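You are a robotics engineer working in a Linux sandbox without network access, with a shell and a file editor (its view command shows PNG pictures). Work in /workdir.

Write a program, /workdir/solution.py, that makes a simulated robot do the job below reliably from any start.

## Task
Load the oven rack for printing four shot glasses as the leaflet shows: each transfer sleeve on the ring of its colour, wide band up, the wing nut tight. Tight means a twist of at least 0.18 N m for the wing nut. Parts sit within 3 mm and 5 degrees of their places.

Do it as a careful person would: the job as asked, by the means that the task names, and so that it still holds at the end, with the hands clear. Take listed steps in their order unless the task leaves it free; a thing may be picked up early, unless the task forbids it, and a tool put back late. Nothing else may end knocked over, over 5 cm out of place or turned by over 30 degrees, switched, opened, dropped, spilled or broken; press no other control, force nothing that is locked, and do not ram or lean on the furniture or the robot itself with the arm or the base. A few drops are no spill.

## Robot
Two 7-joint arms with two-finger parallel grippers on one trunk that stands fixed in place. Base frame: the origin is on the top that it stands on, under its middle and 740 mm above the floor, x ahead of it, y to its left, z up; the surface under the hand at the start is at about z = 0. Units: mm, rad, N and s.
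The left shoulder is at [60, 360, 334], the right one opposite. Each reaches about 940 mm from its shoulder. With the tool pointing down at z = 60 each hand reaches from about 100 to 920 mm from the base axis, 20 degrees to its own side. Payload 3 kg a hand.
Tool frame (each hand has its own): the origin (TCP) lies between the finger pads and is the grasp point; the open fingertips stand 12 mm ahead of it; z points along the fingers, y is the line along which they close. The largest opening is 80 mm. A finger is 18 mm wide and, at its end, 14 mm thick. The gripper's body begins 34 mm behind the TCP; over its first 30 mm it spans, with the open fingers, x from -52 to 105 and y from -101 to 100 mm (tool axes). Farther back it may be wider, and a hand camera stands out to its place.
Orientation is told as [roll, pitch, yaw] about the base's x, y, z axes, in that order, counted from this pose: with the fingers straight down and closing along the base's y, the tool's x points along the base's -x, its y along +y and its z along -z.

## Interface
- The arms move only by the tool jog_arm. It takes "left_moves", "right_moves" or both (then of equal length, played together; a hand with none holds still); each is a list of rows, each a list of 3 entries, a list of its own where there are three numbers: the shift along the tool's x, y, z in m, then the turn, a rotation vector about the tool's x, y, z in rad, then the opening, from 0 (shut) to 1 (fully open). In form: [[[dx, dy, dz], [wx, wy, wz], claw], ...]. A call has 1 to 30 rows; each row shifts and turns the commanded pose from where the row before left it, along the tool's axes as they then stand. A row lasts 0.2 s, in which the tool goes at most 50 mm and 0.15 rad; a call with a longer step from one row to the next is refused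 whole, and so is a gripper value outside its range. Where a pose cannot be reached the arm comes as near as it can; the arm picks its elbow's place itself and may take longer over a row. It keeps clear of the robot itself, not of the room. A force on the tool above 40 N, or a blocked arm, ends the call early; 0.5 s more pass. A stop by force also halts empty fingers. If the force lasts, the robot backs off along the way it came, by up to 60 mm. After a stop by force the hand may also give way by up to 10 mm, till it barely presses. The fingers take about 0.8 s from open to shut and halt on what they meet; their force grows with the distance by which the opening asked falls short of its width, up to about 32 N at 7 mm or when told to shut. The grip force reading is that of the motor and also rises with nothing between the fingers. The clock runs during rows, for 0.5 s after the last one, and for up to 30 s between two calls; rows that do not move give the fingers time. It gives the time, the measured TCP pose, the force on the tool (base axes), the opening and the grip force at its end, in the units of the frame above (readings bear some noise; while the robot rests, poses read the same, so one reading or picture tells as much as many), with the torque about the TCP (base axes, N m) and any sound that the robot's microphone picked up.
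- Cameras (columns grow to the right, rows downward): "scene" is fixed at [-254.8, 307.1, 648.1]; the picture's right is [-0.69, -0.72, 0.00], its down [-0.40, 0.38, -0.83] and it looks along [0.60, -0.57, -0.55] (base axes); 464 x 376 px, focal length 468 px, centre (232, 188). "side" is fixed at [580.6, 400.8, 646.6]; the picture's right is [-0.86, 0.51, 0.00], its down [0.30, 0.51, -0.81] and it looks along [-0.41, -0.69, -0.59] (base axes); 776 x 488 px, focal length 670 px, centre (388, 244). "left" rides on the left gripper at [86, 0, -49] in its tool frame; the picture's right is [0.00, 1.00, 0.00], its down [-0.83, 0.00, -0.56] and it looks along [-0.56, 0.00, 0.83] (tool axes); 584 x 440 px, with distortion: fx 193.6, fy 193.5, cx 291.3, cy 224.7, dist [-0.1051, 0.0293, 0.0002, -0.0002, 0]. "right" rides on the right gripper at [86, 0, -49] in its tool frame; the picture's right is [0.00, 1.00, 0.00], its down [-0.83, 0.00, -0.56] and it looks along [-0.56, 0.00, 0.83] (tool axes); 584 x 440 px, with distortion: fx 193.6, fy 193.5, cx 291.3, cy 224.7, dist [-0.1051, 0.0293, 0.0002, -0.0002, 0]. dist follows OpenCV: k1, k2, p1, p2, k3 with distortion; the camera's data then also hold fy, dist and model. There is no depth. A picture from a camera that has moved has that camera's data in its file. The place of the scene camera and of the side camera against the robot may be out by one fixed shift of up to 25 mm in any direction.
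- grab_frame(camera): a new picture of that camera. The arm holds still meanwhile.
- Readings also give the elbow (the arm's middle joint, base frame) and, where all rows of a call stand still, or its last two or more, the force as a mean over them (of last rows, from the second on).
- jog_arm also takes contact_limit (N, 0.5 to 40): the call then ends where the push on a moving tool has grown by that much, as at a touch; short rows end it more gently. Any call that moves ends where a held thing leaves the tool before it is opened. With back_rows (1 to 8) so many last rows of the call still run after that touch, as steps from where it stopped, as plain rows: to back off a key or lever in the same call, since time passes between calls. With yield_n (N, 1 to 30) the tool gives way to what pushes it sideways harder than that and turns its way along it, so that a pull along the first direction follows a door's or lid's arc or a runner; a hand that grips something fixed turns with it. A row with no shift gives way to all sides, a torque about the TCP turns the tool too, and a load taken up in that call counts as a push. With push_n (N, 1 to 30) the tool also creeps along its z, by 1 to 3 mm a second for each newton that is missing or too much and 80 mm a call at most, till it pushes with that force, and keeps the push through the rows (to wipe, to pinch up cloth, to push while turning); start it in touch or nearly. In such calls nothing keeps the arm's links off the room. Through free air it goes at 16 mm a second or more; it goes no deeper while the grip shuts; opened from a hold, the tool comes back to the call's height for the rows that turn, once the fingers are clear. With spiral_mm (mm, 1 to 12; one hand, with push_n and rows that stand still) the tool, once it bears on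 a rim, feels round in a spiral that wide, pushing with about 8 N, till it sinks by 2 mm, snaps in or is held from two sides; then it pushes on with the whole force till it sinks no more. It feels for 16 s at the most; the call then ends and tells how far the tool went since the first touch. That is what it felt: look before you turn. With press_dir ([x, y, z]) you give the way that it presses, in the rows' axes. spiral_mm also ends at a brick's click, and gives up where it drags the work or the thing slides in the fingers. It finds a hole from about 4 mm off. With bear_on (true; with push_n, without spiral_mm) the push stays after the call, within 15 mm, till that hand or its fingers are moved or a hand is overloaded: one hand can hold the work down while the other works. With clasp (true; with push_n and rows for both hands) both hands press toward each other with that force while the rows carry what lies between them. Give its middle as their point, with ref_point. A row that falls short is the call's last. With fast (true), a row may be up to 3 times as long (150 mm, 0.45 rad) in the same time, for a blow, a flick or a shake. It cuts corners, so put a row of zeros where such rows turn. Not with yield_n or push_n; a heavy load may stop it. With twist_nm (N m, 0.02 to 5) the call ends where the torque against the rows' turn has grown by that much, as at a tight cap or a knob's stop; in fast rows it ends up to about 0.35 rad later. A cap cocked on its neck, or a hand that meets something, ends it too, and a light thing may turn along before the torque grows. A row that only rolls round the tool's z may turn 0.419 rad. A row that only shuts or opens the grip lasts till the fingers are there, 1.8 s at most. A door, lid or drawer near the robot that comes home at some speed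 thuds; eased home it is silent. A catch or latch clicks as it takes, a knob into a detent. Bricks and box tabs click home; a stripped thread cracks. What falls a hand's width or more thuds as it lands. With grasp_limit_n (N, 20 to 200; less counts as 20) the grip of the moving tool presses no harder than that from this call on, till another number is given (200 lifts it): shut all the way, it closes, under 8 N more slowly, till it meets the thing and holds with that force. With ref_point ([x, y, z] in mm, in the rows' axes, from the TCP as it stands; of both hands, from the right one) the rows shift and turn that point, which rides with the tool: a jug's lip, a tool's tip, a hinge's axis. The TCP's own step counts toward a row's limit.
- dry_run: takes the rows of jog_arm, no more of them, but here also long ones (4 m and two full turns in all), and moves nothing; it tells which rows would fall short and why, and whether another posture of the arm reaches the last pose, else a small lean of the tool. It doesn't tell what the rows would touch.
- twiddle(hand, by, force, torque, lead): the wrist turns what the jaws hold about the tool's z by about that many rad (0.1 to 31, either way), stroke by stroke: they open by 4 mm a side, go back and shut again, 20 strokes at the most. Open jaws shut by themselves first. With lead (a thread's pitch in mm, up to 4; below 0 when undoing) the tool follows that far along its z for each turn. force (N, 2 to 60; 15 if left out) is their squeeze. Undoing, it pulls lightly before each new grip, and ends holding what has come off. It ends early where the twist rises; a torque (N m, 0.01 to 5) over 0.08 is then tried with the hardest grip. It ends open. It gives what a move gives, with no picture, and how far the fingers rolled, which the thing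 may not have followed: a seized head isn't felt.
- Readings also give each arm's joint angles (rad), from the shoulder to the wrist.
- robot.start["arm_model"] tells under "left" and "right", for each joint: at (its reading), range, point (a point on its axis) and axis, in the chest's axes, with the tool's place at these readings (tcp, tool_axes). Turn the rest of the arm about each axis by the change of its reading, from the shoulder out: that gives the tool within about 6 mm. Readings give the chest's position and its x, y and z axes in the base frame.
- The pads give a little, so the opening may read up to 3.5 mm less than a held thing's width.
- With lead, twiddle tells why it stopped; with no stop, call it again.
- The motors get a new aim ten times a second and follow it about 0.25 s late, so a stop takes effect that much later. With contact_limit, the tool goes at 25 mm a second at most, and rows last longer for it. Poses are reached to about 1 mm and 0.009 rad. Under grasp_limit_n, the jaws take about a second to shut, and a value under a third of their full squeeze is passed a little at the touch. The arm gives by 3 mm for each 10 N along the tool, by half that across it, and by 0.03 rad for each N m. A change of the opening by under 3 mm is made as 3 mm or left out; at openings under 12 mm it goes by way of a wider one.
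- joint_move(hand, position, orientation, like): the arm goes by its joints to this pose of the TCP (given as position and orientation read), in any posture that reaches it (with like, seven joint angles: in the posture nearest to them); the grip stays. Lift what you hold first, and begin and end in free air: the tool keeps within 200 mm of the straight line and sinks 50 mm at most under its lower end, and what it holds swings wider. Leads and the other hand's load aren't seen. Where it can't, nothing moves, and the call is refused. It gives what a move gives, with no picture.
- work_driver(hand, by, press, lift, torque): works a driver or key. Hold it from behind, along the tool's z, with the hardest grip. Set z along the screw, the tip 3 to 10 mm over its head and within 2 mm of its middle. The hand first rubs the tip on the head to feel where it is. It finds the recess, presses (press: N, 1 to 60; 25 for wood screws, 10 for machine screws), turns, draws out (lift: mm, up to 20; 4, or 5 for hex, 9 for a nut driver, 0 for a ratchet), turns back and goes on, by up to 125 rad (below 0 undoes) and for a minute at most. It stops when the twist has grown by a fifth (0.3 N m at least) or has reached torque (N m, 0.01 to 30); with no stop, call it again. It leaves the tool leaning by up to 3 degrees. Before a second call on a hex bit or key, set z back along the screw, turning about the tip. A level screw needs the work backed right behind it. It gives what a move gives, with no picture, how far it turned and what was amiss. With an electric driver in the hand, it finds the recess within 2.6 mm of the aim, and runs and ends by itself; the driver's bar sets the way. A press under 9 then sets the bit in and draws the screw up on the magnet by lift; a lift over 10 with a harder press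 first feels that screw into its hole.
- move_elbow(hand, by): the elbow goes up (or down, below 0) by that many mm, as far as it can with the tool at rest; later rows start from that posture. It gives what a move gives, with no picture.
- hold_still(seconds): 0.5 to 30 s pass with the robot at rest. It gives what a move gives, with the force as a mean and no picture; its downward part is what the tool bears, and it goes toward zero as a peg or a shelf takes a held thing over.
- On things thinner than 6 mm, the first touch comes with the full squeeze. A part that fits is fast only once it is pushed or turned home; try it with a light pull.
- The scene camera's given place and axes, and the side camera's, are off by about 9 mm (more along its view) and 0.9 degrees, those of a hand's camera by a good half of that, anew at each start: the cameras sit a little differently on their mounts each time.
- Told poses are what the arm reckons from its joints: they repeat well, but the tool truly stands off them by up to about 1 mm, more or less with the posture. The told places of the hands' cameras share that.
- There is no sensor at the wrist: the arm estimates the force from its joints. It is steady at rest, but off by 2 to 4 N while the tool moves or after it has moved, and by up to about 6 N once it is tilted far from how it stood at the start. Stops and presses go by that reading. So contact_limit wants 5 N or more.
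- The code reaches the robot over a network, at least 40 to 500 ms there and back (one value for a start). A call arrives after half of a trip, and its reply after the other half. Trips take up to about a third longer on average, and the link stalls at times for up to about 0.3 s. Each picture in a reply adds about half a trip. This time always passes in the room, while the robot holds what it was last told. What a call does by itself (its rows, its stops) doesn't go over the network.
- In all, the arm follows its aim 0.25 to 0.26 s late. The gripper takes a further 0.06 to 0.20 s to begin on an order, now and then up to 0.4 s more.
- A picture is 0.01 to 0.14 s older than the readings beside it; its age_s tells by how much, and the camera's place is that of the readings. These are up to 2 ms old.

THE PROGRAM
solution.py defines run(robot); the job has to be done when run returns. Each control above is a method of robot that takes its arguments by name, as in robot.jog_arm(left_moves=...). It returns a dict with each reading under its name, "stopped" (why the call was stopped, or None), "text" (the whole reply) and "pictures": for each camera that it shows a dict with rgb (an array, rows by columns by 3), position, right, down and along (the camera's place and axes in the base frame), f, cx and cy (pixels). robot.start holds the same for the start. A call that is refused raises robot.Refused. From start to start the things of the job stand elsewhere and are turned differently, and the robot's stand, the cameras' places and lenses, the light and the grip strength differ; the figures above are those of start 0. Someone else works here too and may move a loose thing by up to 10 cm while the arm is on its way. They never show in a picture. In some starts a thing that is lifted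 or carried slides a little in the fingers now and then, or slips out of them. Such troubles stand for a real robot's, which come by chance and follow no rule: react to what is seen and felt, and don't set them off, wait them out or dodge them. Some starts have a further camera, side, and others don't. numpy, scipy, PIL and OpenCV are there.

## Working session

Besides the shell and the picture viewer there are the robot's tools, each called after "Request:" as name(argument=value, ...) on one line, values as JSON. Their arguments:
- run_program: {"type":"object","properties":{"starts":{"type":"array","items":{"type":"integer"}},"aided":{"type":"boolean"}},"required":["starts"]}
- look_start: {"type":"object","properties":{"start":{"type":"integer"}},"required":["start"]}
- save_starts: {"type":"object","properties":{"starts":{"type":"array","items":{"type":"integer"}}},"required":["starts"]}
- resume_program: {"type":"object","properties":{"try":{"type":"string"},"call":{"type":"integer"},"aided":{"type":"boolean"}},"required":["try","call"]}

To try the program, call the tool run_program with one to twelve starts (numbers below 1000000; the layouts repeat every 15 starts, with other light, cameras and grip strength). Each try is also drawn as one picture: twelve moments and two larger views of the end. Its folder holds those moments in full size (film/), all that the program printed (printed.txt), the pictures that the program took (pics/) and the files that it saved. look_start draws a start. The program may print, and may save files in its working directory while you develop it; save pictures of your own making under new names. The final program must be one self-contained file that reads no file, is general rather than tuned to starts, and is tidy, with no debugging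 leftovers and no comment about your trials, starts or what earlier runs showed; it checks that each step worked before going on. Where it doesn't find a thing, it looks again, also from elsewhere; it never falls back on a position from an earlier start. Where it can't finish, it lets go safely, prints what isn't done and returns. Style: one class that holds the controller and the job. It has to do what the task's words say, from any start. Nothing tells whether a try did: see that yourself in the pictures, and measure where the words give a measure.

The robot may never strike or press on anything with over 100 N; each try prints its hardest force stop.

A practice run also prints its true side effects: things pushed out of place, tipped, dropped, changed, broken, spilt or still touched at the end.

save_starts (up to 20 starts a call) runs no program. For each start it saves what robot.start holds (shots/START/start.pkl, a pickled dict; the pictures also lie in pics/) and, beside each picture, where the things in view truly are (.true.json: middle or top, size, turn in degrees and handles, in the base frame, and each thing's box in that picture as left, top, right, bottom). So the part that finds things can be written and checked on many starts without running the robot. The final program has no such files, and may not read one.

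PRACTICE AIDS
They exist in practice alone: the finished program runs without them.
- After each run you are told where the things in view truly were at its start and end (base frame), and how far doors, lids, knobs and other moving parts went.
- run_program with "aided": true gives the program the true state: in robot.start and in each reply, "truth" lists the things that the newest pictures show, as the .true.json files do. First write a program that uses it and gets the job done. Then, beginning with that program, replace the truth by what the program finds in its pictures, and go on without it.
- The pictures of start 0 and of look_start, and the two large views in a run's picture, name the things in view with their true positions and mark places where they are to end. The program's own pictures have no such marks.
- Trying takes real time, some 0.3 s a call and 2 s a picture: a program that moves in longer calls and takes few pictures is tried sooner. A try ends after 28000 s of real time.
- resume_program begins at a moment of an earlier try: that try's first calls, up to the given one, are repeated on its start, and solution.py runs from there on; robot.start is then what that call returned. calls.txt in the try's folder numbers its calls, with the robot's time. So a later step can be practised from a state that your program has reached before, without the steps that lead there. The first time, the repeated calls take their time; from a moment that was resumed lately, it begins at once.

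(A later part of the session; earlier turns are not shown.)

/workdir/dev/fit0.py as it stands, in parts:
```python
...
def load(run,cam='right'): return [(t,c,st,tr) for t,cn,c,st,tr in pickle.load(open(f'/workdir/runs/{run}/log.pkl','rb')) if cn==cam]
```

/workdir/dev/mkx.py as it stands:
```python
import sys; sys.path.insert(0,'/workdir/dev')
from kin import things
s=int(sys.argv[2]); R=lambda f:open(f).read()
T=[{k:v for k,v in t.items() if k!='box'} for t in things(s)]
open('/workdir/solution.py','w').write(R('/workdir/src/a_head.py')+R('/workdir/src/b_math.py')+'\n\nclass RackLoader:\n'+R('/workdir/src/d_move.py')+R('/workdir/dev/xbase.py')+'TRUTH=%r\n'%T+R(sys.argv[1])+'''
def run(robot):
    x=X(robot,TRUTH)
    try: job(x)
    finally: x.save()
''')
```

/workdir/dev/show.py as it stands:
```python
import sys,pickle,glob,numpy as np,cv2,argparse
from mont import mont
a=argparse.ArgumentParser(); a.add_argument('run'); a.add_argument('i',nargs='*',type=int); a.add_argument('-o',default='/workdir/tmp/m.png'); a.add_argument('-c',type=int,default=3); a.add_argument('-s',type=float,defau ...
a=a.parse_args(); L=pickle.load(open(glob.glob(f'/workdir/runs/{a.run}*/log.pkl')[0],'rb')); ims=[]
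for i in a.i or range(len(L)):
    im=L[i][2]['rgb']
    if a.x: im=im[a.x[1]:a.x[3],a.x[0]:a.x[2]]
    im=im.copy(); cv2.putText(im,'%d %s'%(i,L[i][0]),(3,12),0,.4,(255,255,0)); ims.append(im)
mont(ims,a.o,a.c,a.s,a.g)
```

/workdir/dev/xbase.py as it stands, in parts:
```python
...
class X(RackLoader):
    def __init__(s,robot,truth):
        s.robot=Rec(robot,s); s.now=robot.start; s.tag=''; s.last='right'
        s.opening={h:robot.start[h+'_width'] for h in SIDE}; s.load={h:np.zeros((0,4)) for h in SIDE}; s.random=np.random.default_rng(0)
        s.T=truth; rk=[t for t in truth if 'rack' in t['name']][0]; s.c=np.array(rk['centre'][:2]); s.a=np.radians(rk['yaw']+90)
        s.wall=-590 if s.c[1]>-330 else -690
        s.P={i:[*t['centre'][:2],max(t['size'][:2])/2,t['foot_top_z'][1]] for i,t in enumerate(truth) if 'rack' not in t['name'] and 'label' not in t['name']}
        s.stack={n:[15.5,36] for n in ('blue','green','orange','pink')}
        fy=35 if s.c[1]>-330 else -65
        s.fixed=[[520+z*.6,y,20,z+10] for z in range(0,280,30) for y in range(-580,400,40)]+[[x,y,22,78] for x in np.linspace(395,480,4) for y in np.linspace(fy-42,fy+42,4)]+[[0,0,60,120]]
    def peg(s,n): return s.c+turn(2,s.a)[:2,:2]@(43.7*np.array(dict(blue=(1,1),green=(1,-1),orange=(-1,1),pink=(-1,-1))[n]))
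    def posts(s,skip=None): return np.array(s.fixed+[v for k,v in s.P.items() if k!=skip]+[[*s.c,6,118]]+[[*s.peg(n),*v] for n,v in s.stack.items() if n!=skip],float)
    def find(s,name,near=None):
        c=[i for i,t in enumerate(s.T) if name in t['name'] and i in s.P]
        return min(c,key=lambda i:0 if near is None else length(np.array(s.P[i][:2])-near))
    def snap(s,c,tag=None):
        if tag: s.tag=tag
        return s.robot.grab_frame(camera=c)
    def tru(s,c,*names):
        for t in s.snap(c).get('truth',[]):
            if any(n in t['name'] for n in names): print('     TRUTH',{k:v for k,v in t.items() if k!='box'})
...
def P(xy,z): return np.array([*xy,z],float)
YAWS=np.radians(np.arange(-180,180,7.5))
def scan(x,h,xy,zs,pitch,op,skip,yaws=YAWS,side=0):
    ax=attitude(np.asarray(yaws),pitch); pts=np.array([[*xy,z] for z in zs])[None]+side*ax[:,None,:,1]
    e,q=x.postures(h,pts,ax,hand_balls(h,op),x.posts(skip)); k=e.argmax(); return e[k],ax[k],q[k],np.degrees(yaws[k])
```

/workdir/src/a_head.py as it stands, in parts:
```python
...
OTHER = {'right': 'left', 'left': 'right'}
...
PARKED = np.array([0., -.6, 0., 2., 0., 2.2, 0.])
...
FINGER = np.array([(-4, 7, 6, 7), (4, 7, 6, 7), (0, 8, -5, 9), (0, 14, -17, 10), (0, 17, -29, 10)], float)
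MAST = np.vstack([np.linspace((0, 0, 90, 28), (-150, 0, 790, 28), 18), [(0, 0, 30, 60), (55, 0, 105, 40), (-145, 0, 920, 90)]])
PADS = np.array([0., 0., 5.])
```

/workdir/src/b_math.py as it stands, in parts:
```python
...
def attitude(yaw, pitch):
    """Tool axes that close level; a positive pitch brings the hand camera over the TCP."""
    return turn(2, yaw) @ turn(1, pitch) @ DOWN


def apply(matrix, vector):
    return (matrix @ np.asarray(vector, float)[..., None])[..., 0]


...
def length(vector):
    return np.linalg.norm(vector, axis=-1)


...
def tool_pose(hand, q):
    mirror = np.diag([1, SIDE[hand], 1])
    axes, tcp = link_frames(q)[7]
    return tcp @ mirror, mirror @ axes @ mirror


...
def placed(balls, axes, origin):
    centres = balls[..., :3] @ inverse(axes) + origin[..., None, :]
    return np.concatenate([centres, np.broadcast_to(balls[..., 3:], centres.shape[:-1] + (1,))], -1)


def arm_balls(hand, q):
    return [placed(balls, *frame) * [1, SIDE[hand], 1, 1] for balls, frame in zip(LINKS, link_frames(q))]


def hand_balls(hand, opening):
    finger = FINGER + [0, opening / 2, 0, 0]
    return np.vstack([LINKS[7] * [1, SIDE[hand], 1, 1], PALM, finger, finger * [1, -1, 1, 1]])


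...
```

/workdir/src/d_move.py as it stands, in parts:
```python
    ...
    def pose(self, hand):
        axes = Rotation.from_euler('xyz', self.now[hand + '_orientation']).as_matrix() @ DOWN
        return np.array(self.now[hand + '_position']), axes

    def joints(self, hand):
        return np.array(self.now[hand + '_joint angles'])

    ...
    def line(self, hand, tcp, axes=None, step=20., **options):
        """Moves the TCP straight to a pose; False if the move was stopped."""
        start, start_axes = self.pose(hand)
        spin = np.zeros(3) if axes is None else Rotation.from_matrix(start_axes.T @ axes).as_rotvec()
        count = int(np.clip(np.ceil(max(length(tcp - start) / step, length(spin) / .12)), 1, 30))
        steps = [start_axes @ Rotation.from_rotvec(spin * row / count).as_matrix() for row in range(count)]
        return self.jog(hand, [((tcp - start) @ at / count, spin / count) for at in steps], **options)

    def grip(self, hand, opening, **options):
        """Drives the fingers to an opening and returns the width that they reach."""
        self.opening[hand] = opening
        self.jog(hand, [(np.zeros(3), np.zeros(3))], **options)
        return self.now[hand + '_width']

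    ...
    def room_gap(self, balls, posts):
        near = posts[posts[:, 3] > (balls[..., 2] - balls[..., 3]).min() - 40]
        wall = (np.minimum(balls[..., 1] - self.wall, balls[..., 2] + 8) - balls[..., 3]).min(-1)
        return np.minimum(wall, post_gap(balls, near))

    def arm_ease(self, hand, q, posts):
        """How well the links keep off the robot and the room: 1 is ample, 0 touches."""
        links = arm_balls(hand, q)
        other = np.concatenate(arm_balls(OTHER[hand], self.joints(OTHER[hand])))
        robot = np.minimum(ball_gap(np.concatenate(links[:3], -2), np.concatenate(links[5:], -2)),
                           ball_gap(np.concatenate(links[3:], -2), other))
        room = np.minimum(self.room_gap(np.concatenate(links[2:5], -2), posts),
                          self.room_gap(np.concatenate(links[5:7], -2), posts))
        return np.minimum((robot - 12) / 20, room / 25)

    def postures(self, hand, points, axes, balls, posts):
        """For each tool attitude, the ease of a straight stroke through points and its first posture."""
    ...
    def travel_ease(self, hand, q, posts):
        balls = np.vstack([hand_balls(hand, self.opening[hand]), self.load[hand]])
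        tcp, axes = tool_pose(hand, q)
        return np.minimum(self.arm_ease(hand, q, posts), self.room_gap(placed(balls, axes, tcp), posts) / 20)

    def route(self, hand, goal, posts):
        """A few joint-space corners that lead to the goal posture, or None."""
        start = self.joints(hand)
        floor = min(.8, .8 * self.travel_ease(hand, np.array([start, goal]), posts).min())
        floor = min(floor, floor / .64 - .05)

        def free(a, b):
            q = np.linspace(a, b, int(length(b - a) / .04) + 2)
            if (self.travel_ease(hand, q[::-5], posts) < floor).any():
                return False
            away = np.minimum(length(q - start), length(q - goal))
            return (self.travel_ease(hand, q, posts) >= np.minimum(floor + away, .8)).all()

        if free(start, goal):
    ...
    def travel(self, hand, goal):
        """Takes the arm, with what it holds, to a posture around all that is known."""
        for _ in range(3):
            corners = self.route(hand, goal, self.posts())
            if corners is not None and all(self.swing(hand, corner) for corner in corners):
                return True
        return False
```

```bash
cd /workdir; python - <<'E'
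s=open('src/a_head.py').read()
s=s.replace("(0, 0, 90, 28), (-150, 0, 790, 28), 18)","(0, 0, 90, 40), (-150, 0, 790, 45), 14)")
open('src/a_head.py','w').write(s)
s=open('src/d_move.py').read()
s=s.replace("""        other = np.concatenate(arm_balls(OTHER[hand], self.joints(OTHER[hand])))
""","""        other = np.vstack(arm_balls(OTHER[hand], self.joints(OTHER[hand])) + [MAST])
""")
s=s.replace("""        tcp, axes = tool_pose(hand, q)
        return np.minimum(self.arm_ease(hand, q, posts), self.room_gap(placed(balls, axes, tcp), posts) / 20)
""","""        tcp, axes = tool_pose(hand, q)
        balls = placed(balls, axes, tcp)
        height = (balls[..., 2] - balls[..., 3]).min(-1)
        return np.minimum.reduce([self.arm_ease(hand, q, posts), self.room_gap(balls, posts) / 25,
                                  (height - 70) / 50, (-axes[..., 2, 2] - .2) * 4])
""")
s=s.replace("""        floor = min(.8, .8 * self.travel_ease(hand, np.array([start, goal]), posts).min())
        floor = min(floor, floor / .64 - .05)
""","""        floor = min(.8, self.travel_ease(hand, np.array([start, goal]), posts).min() - .15)
""")
open('src/d_move.py','w').write(s)
s=open('dev/xbase.py').read()
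s=s[:s.index('def scan')]+'''
def tcp_of(pt,ax,side=0): return pt+side*ax[...,1]-apply(ax,PADS)
def scan(x,h,xy,zs,pitch,op,skip,yaws=YAWS,side=0,out=40):
    ax=attitude(np.asarray(yaws),pitch); pts=tcp_of(np.array([[*xy,z] for z in zs])[None],ax[:,None],side)
    pts[:,0,:2]-=out*ax[:,:2,2]/max(abs(np.sin(pitch)),.3)
    e,q=x.postures(h,pts,ax,hand_balls(h,op),x.posts(skip)); k=e.argmax(); return e[k],ax[k],q[k],np.degrees(yaws[k])
'''
s=s.replace("[15.5,36]","[15.5,38]")
open('dev/xbase.py','w').write(s)
E
cat > dev/x3.py <<'E'
def carry(x,h,i,name,top,rad,op,wid,entry,seat,g=10,side=0,pitches=(30,35,40,45,50),low=None):
    xy=np.array(x.P[i][:2]); x.tag=name+str(i); t=x.peg(name); opts=[]; k=top-g
    for p in np.radians(pitches):
        a=scan(x,h,xy,[175,top+20,k],p,op,i,side=side); b=scan(x,h,t,[115+k,entry+k+8,seat+k],p,op,name,side=side)
        print('pitch %.0f pick %.2f %.0f place %.2f %.0f'%(np.degrees(p),a[0],a[3],b[0],b[3])); opts.append((min(a[0],b[0])-.3*p,p,a,b))
    _,p,(e,ax,q,_),_=max(opts,key=lambda o:o[0]); T=lambda xy,z: tcp_of(P(xy,z),ax,side)
    x.grip(h,op); assert x.travel(h,q); x.snap(h); hov=x.pose(h)[0]
    x.line(h,T(xy,top+20),ax); x.snap(h); x.line(h,T(xy,k),ax,6,contact_limit=6); x.grip(h,wid); del x.P[i]
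    x.line(h,T(xy,top+20),ax); x.line(h,hov,ax); x.snap(h)
    x.load[h]=np.array([[*(ax.T@(P(xy,z)-T(xy,k))),rad] for z in np.linspace(rad*.7,top-rad*.7,4)])
    e,ax,q,_=scan(x,h,t,[115+k,entry+k+8,seat+k],p,op,name,side=side)
    assert x.travel(h,q); x.snap(h); hov=x.pose(h)[0]
    x.line(h,T(t,entry+k+8),ax,10); x.snap(h)
    x.line(h,T(t,(low or seat-3)+k),ax,5,contact_limit=6)
    x.snap(h); x.grip(h,op); x.load[h]=np.zeros((0,4)); x.stack[name]=[max(rad,x.stack[name][0]),88]; x.snap(h)
    x.line(h,T(t,entry+k+8),ax); x.line(h,hov,ax); x.tru(h,x.T[i]['name'])
def job(x):
    x.line('left',x.pose('left')[0]+[0,0,80]); x.travel('left',PARKED)
    h='right'; x.tag='rack'
    o=[scan(x,h,x.c,[190,140,100],p,30,None) for p in np.radians([25,30,35,40])]; print([(round(a[0],2),a[3]) for a in o])
    e,ax,q,_=max(o,key=lambda a:a[0]); T=lambda xy,z: tcp_of(P(xy,z),ax)
    x.grip(h,30); x.travel(h,q); x.snap(h); x.line(h,T(x.c,140),ax); x.line(h,T(x.c,100),ax,10); x.grip(h,0,grasp_limit_n=20); x.grip(h,0,grasp_limit_n=200); x.snap(h)
    x.line(h,T(x.c,106),ax,3); x.c=x.c+[25,-12]; x.line(h,T(x.c,106),ax,4); x.snap(h); x.line(h,T(x.c,96),ax,2); x.grip(h,30); x.line(h,T(x.c,150),ax)
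    rk=[t for t in x.snap(h)['truth'] if 'rack' in t['name']][0]; print(x.c,rk); x.c=np.array(rk['centre'][:2]); x.a=np.radians(rk['yaw']+90)
    carry(x,h,x.find('shot glass',[371,-392]),'pink',80,19,54,0,38,8)
    carry(x,h,x.find('shot glass',[446,-367]),'orange',80,19,54,0,38,8)
    carry(x,h,x.find('shot glass',[292,-414]),'blue',80,19,54,0,38,8)
    carry(x,h,x.find('shot glass',[179,-428]),'green',80,19,54,0,38,8,pitches=(35,40,45,50,55,60))
    carry(x,h,x.find('flower'),'pink',74,21,56,39.5,88,8,g=8)
    carry(x,h,x.find('wrap',[299,-148]),'pink',64,26,18,0,88,46,g=6,side=24,low=46)
E
python dev/mkx.py dev/x3.py 0; python -c "import solution"
```

```text
(no output)
```

Request:
run_program(starts=[0], aided=true)

```text
start 0: the program ran to its end; ended at 164 s after 150 calls; force stops 0; side effects: none; picture: runs/008_start0/film.png
truly, at the start (base frame, mm): oven rack middle [234.0, -286.0, 59.0], turned -90.0 degrees; white shot glass middle [179.0, -428.0, 40.0], turned -70.0 degrees; sunrise transfer sleeve middle [370.0, -455.0, 37.0], turned -89.0 degrees; silicone wrap middle [223.0, -147.0, 32.0], turned -76.0 degrees; white shot glass middle [292.0, -414.0, 40.0], turned -76.0 degrees; flower transfer sleeve middle [160.0, -494.0, 37.0], turned -84.0 degrees; silicone wrap middle [106.0, -93.0, 32.0], turned -85.0 degrees; white shot glass middle [446.0, -367.0, 40.0], turned -96.0 degrees; mountain transfer sleeve middle [464.0, -524.0, 37.0], turned -86.0 degrees; silicone wrap middle [299.0, -148.0, 32.0], turned -80.0 degrees; white shot glass middle [371.0, -392.0, 40.0], turned -81.0 degrees; wave transfer sleeve middle [302.0, -522.0, 37.0], turned -15.0 degrees; silicone wrap middle [275.0, -54.0, 32.0], turned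 -96.0 degrees; hold-down cross middle [456.0, -108.0, 8.0], turned -102.0 degrees; wing nut middle [369.0, -242.0, 11.0], turned -18.0 degrees; shipping label middle [412.0, 35.0, 75.0], turned -90.0 degrees
truly, at the end (base frame, mm): oven rack middle [259.0, -299.0, 59.0], turned -90.0 degrees; white shot glass middle [302.0, -343.0, 48.0], turned -62.0 degrees; sunrise transfer sleeve middle [370.0, -455.0, 37.0], turned -89.0 degrees; silicone wrap middle [223.0, -147.0, 32.0], turned -76.0 degrees; white shot glass middle [302.0, -255.0, 48.0], turned -61.0 degrees; flower transfer sleeve middle [216.0, -342.0, 45.0], turned -137.0 degrees; silicone wrap middle [106.0, -93.0, 32.0], turned -85.0 degrees; white shot glass middle [216.0, -256.0, 48.0], turned -134.0 degrees; mountain transfer sleeve middle [464.0, -524.0, 37.0], turned -86.0 degrees; silicone wrap middle [216.0, -342.0, 40.0], turned -130.0 degrees; white shot glass middle [215.0, -342.0, 48.0], turned 174.0 degrees; wave transfer sleeve middle [302.0, -522.0, 37.0], turned -15.0 degrees; silicone wrap middle [275.0, -54.0, 32.0], turned -96.0 degrees; hold-down cross middle [456.0, -108.0, 8.0], turned -102.0 degrees; wing nut middle [369.0, -242.0, 11.0], turned -18.0 degrees; leaflet middle [635.0, -269.0, 139.0], turned -88.0 degrees
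ntact_limit': 6}  
  #135 jog_a r t150 [303.3, -123.9, 61.6] [0.005, 0.783, 0.0] F [1.4, 1.8, 0.0] T [-0.26, 0.1, 0.12] w 6.3 32.1 q [-1.33, -0.94, 1.96, 2.37, 1.08, 1.64, -0.26]    
  #136 jog_a r t151 [302.1, -124.2, 87.5] [-0.002, 0.785, 0.002] F [0.5, 2.3, -2.5] T [-0.22, 0.27, 0.28] w 6.3 31.8 q [-1.28, -0.9, 1.89, 2.38, 1.03, 1.66, -0.23]    
  #137 jog_a r t153 [341.7, -123.5, 177.9] [0.0, 0.782, -0.007] F [-0.1, 2.0, -1.0] T [-0.27, -0.01, 0.06] w 6.3 31.7 q [-1.26, -0.81, 1.69, 2.28, 0.86, 1.8, -0.16]    
  #138 pic right pink9 [46]
  #139 joint r t155 [427.4, -370.9, 281.6] [-0.333, 0.134, -0.236] F [-0.4, 0.6, -0.8] T [0.05, 0.01, 0.18] w 6.3 32.6 q [-1.33, -1.29, 1.23, 2.5, 0.78, 1.5, -0.5] dq 0.09   
  #140 joint r t156 [260.9, -363.0, 176.9] [-0.004, 0.784, -0.92] F [1.7, 2.0, -1.2] T [-0.25, 0.21, 0.16] w 6.3 32.1 q [-1.63, -1.22, 1.38, 2.8, 0.98, 2.04, -0.39] dq 0.01   
  #141 pic right pink9 [47]
  #142 jog_a r t158 [236.0, -330.9, 157.0] [0.008, 0.787, -0.913] F [0.5, 2.1, -0.2] T [-0.33, 0.02, 0.21] w 6.3 32.3 q [-1.47, -1.25, 1.4, 2.91, 1.09, 2.05, -0.34]    
  #143 pic right pink9 [48]
  #144 jog_a r t160 [236.1, -330.3, 108.4] [-0.004, 0.785, -0.92] F [0.0, 2.1, -0.1] T [-0.29, 0.11, 0.19] w 6.3 32.2 q [-1.53, -1.21, 1.6, 2.9, 1.24, 1.95, -0.36]  {'contact_limit': 6}  
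  #145 pic right pink9 [49]
  #146 jog_a r t162 [236.0, -330.3, 108.4] [-0.004, 0.785, -0.92] F [0.0, 2.1, 0.2] T [-0.29, 0.12, 0.19] w 18.4 0.1 q [-1.53, -1.21, 1.6, 2.9, 1.24, 1.95, -0.36]    
  #147 pic right pink9 [50]
  #148 jog_a r t163 [236.4, -331.0, 157.1] [-0.003, 0.784, -0.92] F [0.7, 0.8, -1.2] T [-0.23, 0.22, 0.05] w 18.4 0.0 q [-1.46, -1.25, 1.4, 2.91, 1.09, 2.05, -0.33]    
  #149 jog_a r t164 [261.7, -363.0, 177.3] [0.007, 0.785, -0.902] F [0.9, 3.0, -1.0] T [-0.43, 0.25, 0.17] w 18.4 0.1 q [-1.63, -1.21, 1.38, 2.79, 0.98, 2.04, -0.4]    
  #150 pic right pink9 [51]
     TRUTH {'name': 'silicone wrap', 'centre': [223.0, -147.0, 32.0], 'size': [52.0, 51.0, 64.0], 'yaw': -76.0, 'tilt': 0, 'foot_top_z': [0.0, 64.0]}
     TRUTH {'name': 'silicone wrap', 'centre': [106.0, -93.0, 32.0], 'size': [52.0, 51.0, 64.0], 'yaw': -85.0, 'tilt': 0, 'foot_top_z': [0.0, 64.0]}
     TRUTH {'name': 'silicone wrap', 'centre': [216.0, -342.0, 40.0], 'size': [52.0, 51.0, 64.0], 'yaw': -130.0, 'tilt': 0, 'foot_top_z': [8.0, 72.0]}
     TRUTH {'name': 'silicone wrap', 'centre': [275.0, -54.0, 32.0], 'size': [52.0, 51.0, 64.0], 'yaw': -96.0, 'tilt': 0, 'foot_top_z': [0.0, 64.0]}
```

```bash
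cd /workdir; grep -E "pitch|REFUSED|joint|STOP|^\[" runs/008_start0/printed.txt | sed -e 's/F \[.*w /w /' | cut -c1-170; python dev/show.py 008 29 30 31 44 45 46 47 48 49 50 51 -c 4 -s .8
```

```text
  #2 joint l t4 [301.2, 360.3, 563.4] [-0.005, 0.456, -0.003] w 79.9 0.0 q [0.0, -0.6, -0.0, 2.0, 0.0, 2.2, -0.0] dq 0.00   
[(np.float64(0.18), np.float64(37.5)), (np.float64(0.47), np.float64(29.999999999999996)), (np.float64(0.82), np.float64(14.999999999999998)), (np.float64(1.05), np.float
  #4 joint r t8 [276.1, -274.3, 193.9] [0.0, 0.701, 0.258] w 30.2 0.0 q [-0.82, -0.66, 1.22, 2.71, 0.49, 1.52, -0.43] dq 0.04   
[ 259. -298.] {'name': 'oven rack', 'centre': [259.0, -299.0, 59.0], 'size': [170.0, 170.0, 118.0], 'yaw': -90.0, 'tilt': 0, 'foot_top_z': [0.0, 118.0]}
pitch 30 pick 1.47 53 place -1.00 -180
pitch 35 pick 1.47 60 place -1.00 -180
pitch 40 pick 1.39 60 place 0.51 -45
pitch 45 pick 0.93 53 place 0.65 -53
pitch 50 pick 0.74 98 place -0.03 -53
  #19 joint r t27 [397.4, -357.5, 178.4] [0.005, 0.784, 0.917] w 54.4 0.0 q [-1.33, -0.64, 1.61, 2.53, 0.11, 1.2, -0.9] dq 0.00   
  #28 joint r t36 [393.3, -469.6, 233.3] [-0.29, 0.531, -0.396] w 37.1 32.3 q [-1.77, -1.16, 1.42, 2.38, 0.64, 1.64, -0.65] dq 0.09   
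  #29 joint r t38 [241.4, -376.9, 188.7] [-0.002, 0.787, -0.914] w 37.1 32.0 q [-1.66, -1.29, 1.34, 2.82, 0.92, 2.09, -0.49] dq 0.02   
  #33 jog_a r t43 [218.1, -344.4, 81.5] [0.009, 0.784, -0.908] w 9 (right hand): the force on the tool changed by as much as was asked 
pitch 30 pick 1.47 -22 place 0.43 53
pitch 35 pick 1.42 98 place 0.69 53
pitch 40 pick 1.42 98 place 0.99 53
pitch 45 pick 1.42 98 place 1.25 53
pitch 50 pick 1.42 98 place 1.43 53
  #41 joint r t50 [255.6, -413.4, 149.9] [-0.19, 0.753, -0.325] w 54.2 0.0 q [-1.49, -0.98, 1.52, 2.77, 0.66, 1.53, -0.62] dq 0.04   
  #42 joint r t52 [439.9, -323.5, 178.1] [0.002, 0.874, 1.703] w 54.2 0.1 q [-1.07, -0.63, 1.56, 2.68, -0.3, 0.76, -1.06] dq 0.04   
  #51 joint r t62 [466.1, -234.0, 305.6] [-0.55, 0.457, 1.059] w 36.9 32.0 q [-0.69, -0.77, 1.18, 2.56, 0.0, 0.89, -0.82] dq 0.05   
  #52 joint r t63 [236.9, -217.1, 188.5] [0.002, 0.871, 1.051] w 36.9 32.0 q [-0.48, -0.61, 1.38, 2.68, 0.25, 1.48, -0.6] dq 0.00   
  #56 jog_a r t68 [217.8, -252.0, 81.5] [-0.005, 0.873, 1.038] w 9 (right hand): the force on the tool changed by as much as was asked 
pitch 30 pick 1.45 0 place 1.49 45
pitch 35 pick 1.46 7 place 1.49 60
pitch 40 pick 1.47 22 place 1.49 68
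pitch 45 pick 1.46 22 place 1.49 75
pitch 50 pick 1.43 7 place 1.48 68
  #64 joint r t76 [334.6, -414.6, 179.4] [0.002, 0.524, 0.002] w 53.8 0.0 q [-1.43, -0.84, 1.36, 2.68, 0.62, 1.38, -0.75] dq 0.08   
  #73 joint r t86 [349.9, -262.2, 201.0] [-0.177, 0.67, -0.108] w 37.1 32.1 q [-1.2, -0.7, 1.46, 2.48, 0.55, 1.59, -0.22] dq 0.07   
  #74 joint r t87 [343.6, -243.8, 189.2] [0.0, 0.522, 0.26] w 37.1 31.6 q [-0.97, -0.7, 1.35, 2.59, 0.61, 1.41, -0.45] dq 0.07   
  #78 jog_a r t92 [304.9, -254.4, 81.8] [0.0, 0.525, 0.26] w 9 (right hand): the force on the tool changed by as much as was asked 
pitch 35 pick 0.27 -22 place 1.49 7
pitch 40 pick 0.51 -15 place 1.48 7
pitch 45 pick 0.43 -22 place 1.48 0
pitch 50 pick 0.34 -15 place 1.47 0
pitch 55 pick 0.44 -15 place 1.46 0
pitch 60 pick 0.60 -15 place 1.45 -15
  #86 joint r t99 [220.8, -438.9, 178.6] [0.0, 0.7, -0.26] w 54.0 0.0 q [-1.57, -1.38, 1.44, 2.83, 0.79, 1.81, -1.03] dq 0.11   
  #95 joint r t109 [456.2, -370.8, 320.0] [-0.045, 0.265, -0.497] w 37.3 31.9 q [-1.75, -1.46, 1.12, 2.25, 1.01, 2.06, -0.52] dq 0.01   
  #96 joint r t110 [345.2, -348.0, 188.4] [0.002, 0.697, -0.133] w 37.3 32.3 q [-1.54, -1.35, 1.47, 2.48, 0.86, 1.96, -0.82] dq 0.04   
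  #100 jog_a r t115 [305.2, -343.0, 81.7] [0.0, 0.698, -0.126] w 9 (right hand): the force on the tool changed by as much as was asked 
pitch 30 pick -1.00 -180 place -1.00 -180
pitch 35 pick -1.00 -180 place 0.17 -45
pitch 40 pick -1.00 -180 place 0.38 -53
pitch 45 pick 0.26 15 place 0.47 -45
pitch 50 pick 0.60 15 place 0.33 -38
  #108 joint r t121 [202.2, -482.7, 178.4] [-0.001, 0.871, 0.258] w 54.2 0.0 q [-1.45, -1.35, 1.57, 2.89, 0.64, 1.52, -1.33] dq 0.11   
  #117 joint r t130 [293.8, -455.0, 247.8] [-0.229, 0.445, -0.262] w 40.9 4.6 q [-1.35, -1.14, 1.13, 2.76, 0.55, 1.51, -0.72] dq 0.09   
  #118 joint r t132 [250.0, -369.6, 183.8] [-0.007, 0.873, -0.658] w 40.9 5.1 q [-1.65, -1.26, 1.45, 2.72, 0.84, 2.07, -0.63] dq 0.06   
pitch 30 pick 1.45 15 place -1.00 -180
pitch 35 pick 1.46 0 place 0.27 -7
pitch 40 pick 1.46 -7 place 0.64 -7
pitch 45 pick 1.46 0 place 0.95 -53
pitch 50 pick 1.47 -7 place 0.94 -53
  #130 joint r t146 [342.7, -123.6, 178.0] [-0.005, 0.787, -0.005] w 17.8 0.1 q [-1.27, -0.83, 1.69, 2.27, 0.86, 1.82, -0.17] dq 0.05   
  #139 joint r t155 [427.4, -370.9, 281.6] [-0.333, 0.134, -0.236] w 6.3 32.6 q [-1.33, -1.29, 1.23, 2.5, 0.78, 1.5, -0.5] dq 0.09   
  #140 joint r t156 [260.9, -363.0, 176.9] [-0.004, 0.784, -0.92] w 6.3 32.1 q [-1.63, -1.22, 1.38, 2.8, 0.98, 2.04, -0.39] dq 0.01   
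```

View /workdir/tmp/m.png

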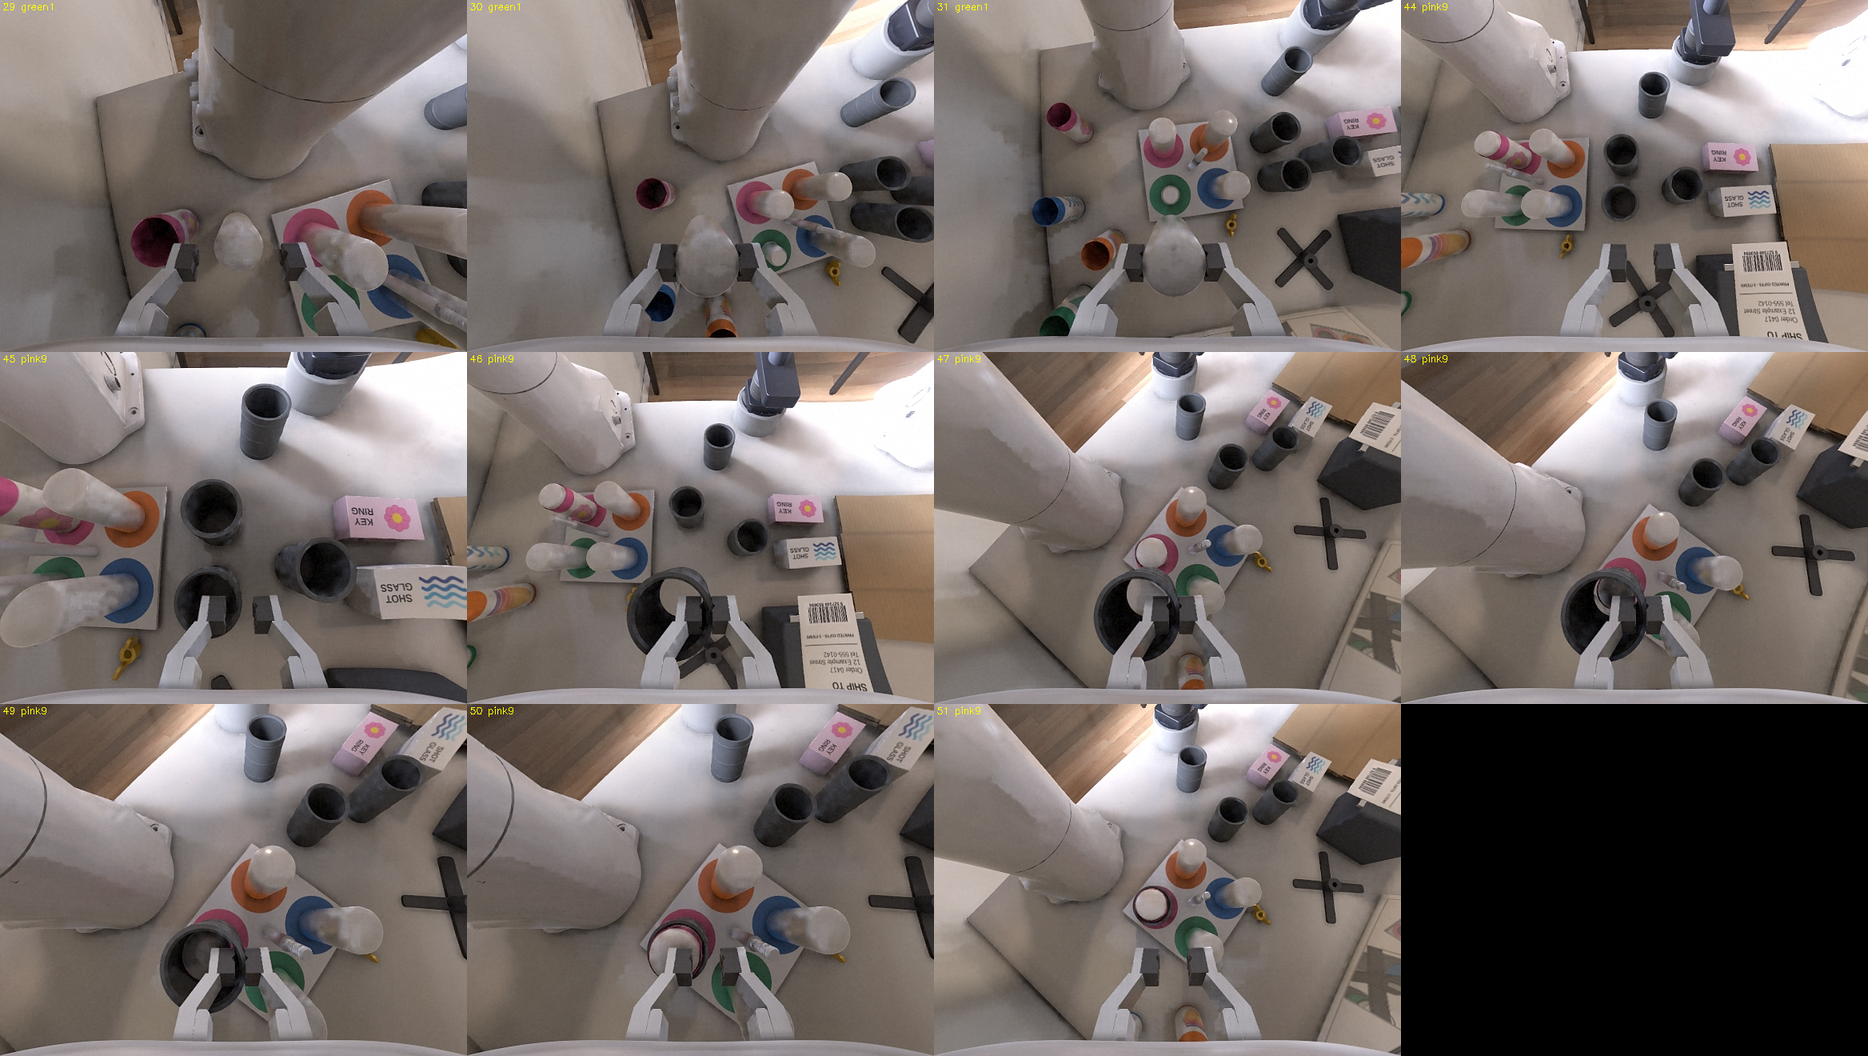

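```bash
cd /workdir; tail -3 runs/008_start0/calls.txt; cat > dev/x4.py <<'E'
def job(x):
    h='right'; x.c=np.array([259.,-299]); x.a=0
    for n in x.stack: x.stack[n]=[26,88]
    for i in list(x.P):
        if 'glass' in x.T[i]['name'] or 'flower' in x.T[i]['name']: del x.P[i]
    del x.P[x.find('wrap',[299,-148])]
    i=x.find('cross'); xy=np.array(x.P[i][:2]); cy=np.radians(-102); p=np.radians(28); x.tag='cross'
    e,ax,q,yw=scan(x,h,xy,[175,50,12],p,34,i,yaws=cy+np.pi/4+np.arange(4)*np.pi/2); print(e,yw); T=lambda xy,z: tcp_of(P(xy,z),ax)
    x.grip(h,34); assert x.travel(h,q); x.snap(h); hov=x.pose(h)[0]
    x.line(h,T(xy,50),ax); x.snap(h); x.line(h,T(xy,12),ax,6,contact_limit=6); x.snap(h); x.grip(h,0); del x.P[i]
    x.line(h,T(xy,50),ax); x.line(h,hov,ax); x.snap(h)
    x.load[h]=np.array([[*(ax.T@(P(xy+r*np.array([np.cos(a),np.sin(a)]),3)-T(xy,12))),9] for a in cy+np.arange(4)*np.pi/2 for r in (15,30,48)])
    posts=x.posts; x.posts=lambda skip=None: posts(skip)[length(posts(skip)[:,:2]-x.c)>5] if skip=='rod' else posts(skip)
    e,ax,q,yw=scan(x,h,x.c,[185,138,100],p,34,'rod',yaws=np.arange(4)*np.pi/2); print(e,yw)
    assert x.travel(h,q); x.snap(h); hov=x.pose(h)[0]
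    x.line(h,T(x.c,136),ax,10); x.line(h,T(x.c,136),ax,10); x.snap(h)
    x.line(h,T(x.c,94),ax,3,contact_limit=6); x.snap(h); x.grip(h,34); x.load[h]=np.zeros((0,4))
    x.line(h,T(x.c,138),ax); x.tru(h,'cross','rack'); x.line(h,hov,ax); x.snap(h)
    i=x.find('nut'); xy=np.array(x.P[i][:2]); ny=np.radians(-18); x.tag='nut'
    for p in (0,.3):
        print([scan(x,h,xy,[150,50,8],p,34,i,yaws=[ny+k*np.pi/2],out=0)[0] for k in range(4)])
    e,ax,q,yw=scan(x,h,xy,[170,60],.6,34,i,out=0); x.travel(h,q); x.line(h,T(xy,70),ax); x.snap(h); x.line(h,T(xy,35),ax); x.snap(h); x.line(h,T(xy,170),ax)
    for k in (0,1):
        print([np.round(a,2) for a in scan(x,h,x.c,[150,125,105],0,34,'rod',out=0)[::2]])
E
python dev/mkx.py dev/x4.py 0; python -c "import solution"
```

```text
148 162.8 s jog_arm
149 164.0 s jog_arm
150 164.0 s grab_frame
```

Request:
resume_program(try="008_start0", call=149, aided=true)

```text
start 0: the program ran to its end; ended at 201 s after 31 calls; force stops 0; side effects: none; picture: runs/009_start0/film.png
truly, at the start (base frame, mm): oven rack middle [234.0, -286.0, 59.0], turned -90.0 degrees; white shot glass middle [179.0, -428.0, 40.0], turned -70.0 degrees; sunrise transfer sleeve middle [370.0, -455.0, 37.0], turned -89.0 degrees; silicone wrap middle [223.0, -147.0, 32.0], turned -76.0 degrees; white shot glass middle [292.0, -414.0, 40.0], turned -76.0 degrees; flower transfer sleeve middle [160.0, -494.0, 37.0], turned -84.0 degrees; silicone wrap middle [106.0, -93.0, 32.0], turned -85.0 degrees; white shot glass middle [446.0, -367.0, 40.0], turned -96.0 degrees; mountain transfer sleeve middle [464.0, -524.0, 37.0], turned -86.0 degrees; silicone wrap middle [299.0, -148.0, 32.0], turned -80.0 degrees; white shot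 glass middle [371.0, -392.0, 40.0], turned -81.0 degrees; wave transfer sleeve middle [302.0, -522.0, 37.0], turned -15.0 degrees; silicone wrap middle [275.0, -54.0, 32.0], turned -96.0 degrees; hold-down cross middle [456.0, -108.0, 8.0], turned -102.0 degrees; wing nut middle [369.0, -242.0, 11.0], turned -18.0 degrees; shipping label middle [412.0, 35.0, 75.0], turned -90.0 degrees
truly, at the end (base frame, mm): oven rack middle [259.0, -299.0, 59.0], turned -90.0 degrees; white shot glass middle [302.0, -343.0, 48.0], turned -62.0 degrees; sunrise transfer sleeve middle [370.0, -455.0, 37.0], turned -89.0 degrees; silicone wrap middle [223.0, -147.0, 32.0], turned -76.0 degrees; white shot glass middle [302.0, -255.0, 48.0], turned -61.0 degrees; flower transfer sleeve middle [216.0, -342.0, 45.0], turned -137.0 degrees; silicone wrap middle [106.0, -93.0, 32.0], turned -85.0 degrees; white shot glass middle [216.0, -256.0, 48.0], turned -134.0 degrees; mountain transfer sleeve middle [464.0, -524.0, 37.0], turned -86.0 degrees; silicone wrap middle [216.0, -342.0, 40.0], turned -130.0 degrees; white shot glass middle [215.0, -342.0, 48.0], turned 174.0 degrees; wave transfer sleeve middle [302.0, -522.0, 37.0], turned -15.0 degrees; silicone wrap middle [275.0, -54.0, 32.0], turned -96.0 degrees; hold-down cross middle [456.0, -108.0, 8.0], turned -102.0 degrees; wing nut middle [369.0, -242.0, 11.0], turned -18.0 degrees; leaflet middle [635.0, -269.0, 139.0], turned -88.0 degrees
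[-0.002, 0.49, 0.002] F [-0.2, 1.2, -0.3] T [-0.14, 0.05, 0.14] w 0.0 23.2 q [2.31, 0.8, -1.89, 2.92, 0.81, 1.32, -0.44]    
  #17 jog_a r t190 [260.9, -298.1, 140.8] [-0.003, 0.49, 0.002] F [0.6, 0.9, 0.0] T [-0.14, 0.09, 0.14] w 0.0 23.1 q [2.32, 0.8, -1.89, 2.92, 0.81, 1.32, -0.43]    
  #18 pic right cross [5]
  #19 jog_a r t191 [261.6, -298.0, 132.2] [0.005, 0.483, 0.005] F [0.0, 1.5, -0.3] T [-0.24, 0.05, 0.14] w 0.0 22.8 q [2.3, 0.78, -1.86, 2.93, 0.84, 1.28, -0.44]  {'contact_limit': 6} STOP stopped in row 5 (right hand): the force on the tool changed by as much as was asked 
  #20 pic right cross [6]
  #21 jog_a r t192 [260.9, -298.9, 132.2] [0.005, 0.483, -0.003] F [0.8, 2.0, -0.1] T [-0.29, 0.12, 0.16] w 34.0 0.1 q [2.3, 0.78, -1.86, 2.93, 0.84, 1.29, -0.44]    
  #22 jog_a r t193 [261.7, -298.7, 142.7] [-0.003, 0.489, 0.001] F [0.2, 0.5, -1.3] T [-0.11, 0.15, 0.12] w 34.0 0.0 q [2.32, 0.81, -1.9, 2.92, 0.81, 1.33, -0.44]    
  #23 pic right cross [7]
     TRUTH {'name': 'oven rack', 'centre': [259.0, -299.0, 59.0], 'size': [170.0, 170.0, 118.0], 'yaw': -90.0, 'tilt': 0, 'foot_top_z': [0.0, 118.0]}
     TRUTH {'name': 'hold-down cross', 'centre': [456.0, -108.0, 8.0], 'size': [109.0, 109.0, 16.0], 'yaw': -102.0, 'tilt': 0, 'foot_top_z': [0.0, 16.0]}
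  #24 jog_a r t195 [301.6, -299.3, 189.2] [0.005, 0.494, 0.005] F [0.2, 2.4, 0.4] T [-0.42, -0.15, 0.23] w 34.0 0.1 q [2.24, 0.82, -1.98, 2.78, 0.69, 1.45, -0.43]    
  #25 pic right cross [8]
[np.float64(-1.0), np.float64(-1.0), np.float64(-1.0), np.float64(-1.0)]
[np.float64(-1.0), np.float64(0.19589393153528817), np.float64(-1.0), np.float64(-1.0)]
  #26 joint r t196 [371.6, -241.1, 173.9] [0.0, 0.602, 0.265] F [0.0, 1.0, 0.1] T [-0.27, -0.05, 0.12] w 34.0 0.1 q [1.91, 0.7, -1.58, 2.46, 0.6, 1.46, -0.48] dq 0.04   
  #27 jog_a r t198 [371.4, -241.2, 73.5] [0.0, 0.602, 0.263] F [0.1, 1.9, 0.0] T [-0.08, -0.04, 0.16] w 34.0 0.0 q [1.64, 0.78, -1.2, 2.45, 0.78, 1.27, -0.53]    
  #28 pic right nut [9]
  #29 jog_a r t199 [372.1, -241.3, 39.9] [0.0, 0.602, 0.256] F [0.9, 1.4, -0.8] T [-0.04, 0.16, 0.05] w 34.0 0.1 q [1.57, 0.84, -1.1, 2.43, 0.85, 1.23, -0.56]    
  #30 pic right nut [10]
  #31 jog_a r t201 [371.6, -241.9, 174.4] [0.002, 0.592, 0.263] F [0.0, 1.5, -0.4] T [-0.15, 0.04, 0.13] w 34.0 0.2 q [1.92, 0.69, -1.58, 2.47, 0.6, 1.45, -0.47]    
[np.float64(0.19), array([ 1.25, -0.22, -0.82,  2.79,  2.81, -0.53,  0.2 ])]
[np.float64(0.19), array([ 1.25, -0.22, -0.82,  2.79,  2.81, -0.53,  0.2 ])]
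```

```bash
cd /workdir; head -14 runs/009_start0/printed.txt | cut -c1-260;  python dev/show.py 009 1 2 9 10 -c 2 -s 2.6 -x 130 150 450 400 -g 1.7
```

```text
-1.0 -57.00000000000001
  #1 jog_a r t165 [261.7, -363.4, 177.0] [0.007, 0.785, -0.902] F [1.0, 2.9, -1.1] T [-0.42, 0.26, 0.18] w 34.4 0.0 q [-1.63, -1.21, 1.38, 2.79, 0.98, 2.03, -0.4]    
  #2 joint r t170 [289.4, -304.2, 1243.3] [2.941, -0.813, -2.595] F [-2.0, -1.0, 1.3] T [-0.42, 1.05, -0.22] w 34.4 0.0 q [-0.21, -0.04, 0.39, 0.43, 0.14, 0.44, 0.13] dq 0.14   
  #3 joint r t172 [-28.0, -360.4, 1240.9] [3.142, 0.0, 3.142] F [-0.7, 2.8, 0.7] T [-0.38, 0.81, -0.34] w 34.4 0.0 q [0.24, -0.5, 0.12, 0.92, 0.15, -0.43, -0.48] dq 0.92   
  #4 pic right cross [0]
  #5 jog_a r t172 [-18.7, -355.0, 1219.3] [-3.117, 0.042, 3.137] F [-2.3, 0.7, 0.1] T [-0.58, 1.02, -0.33] w 34.4 0.1 q [0.38, -0.58, 0.08, 1.12, 0.01, -0.57, -0.46]    
  #6 pic right cross [1]
  #7 jog_a r t173 [-18.6, -355.0, 1219.3] [-3.116, 0.04, 3.137] F [-2.1, 0.8, 0.1] T [-0.57, 1.01, -0.32] w 34.4 0.1 q [0.38, -0.58, 0.08, 1.12, 0.01, -0.57, -0.46]  {'contact_limit': 6}  
  #8 pic right cross [2]
  #9 jog_a r t175 [-19.0, -354.9, 1219.3] [-3.112, 0.045, 3.135] F [-1.7, 0.6, -0.1] T [-0.59, 1.03, -0.29] w 0.0 23.1 q [0.39, -0.58, 0.08, 1.12, -0.01, -0.57, -0.46]    
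  #10 jog_a r t175 [-18.9, -354.8, 1219.2] [-3.112, 0.045, 3.135] F [-2.3, 0.1, -0.2] T [-0.67, 1.06, -0.28] w 0.0 23.3 q [0.42, -0.58, 0.09, 1.12, -0.0, -0.57, -0.5]    
  #11 jog_a r t181 [-20.9, -356.7, 1226.6] [-2.498, 0.918, -2.955] F [-0.5, 2.8, 0.5] T [-0.54, 0.39, -0.03] w 0.0 23.5 q [2.25, -0.34, 0.1, 0.43, 0.22, 0.97, -2.7]    
  #12 pic right cross [3]
0.5234235034644945 0.0
```

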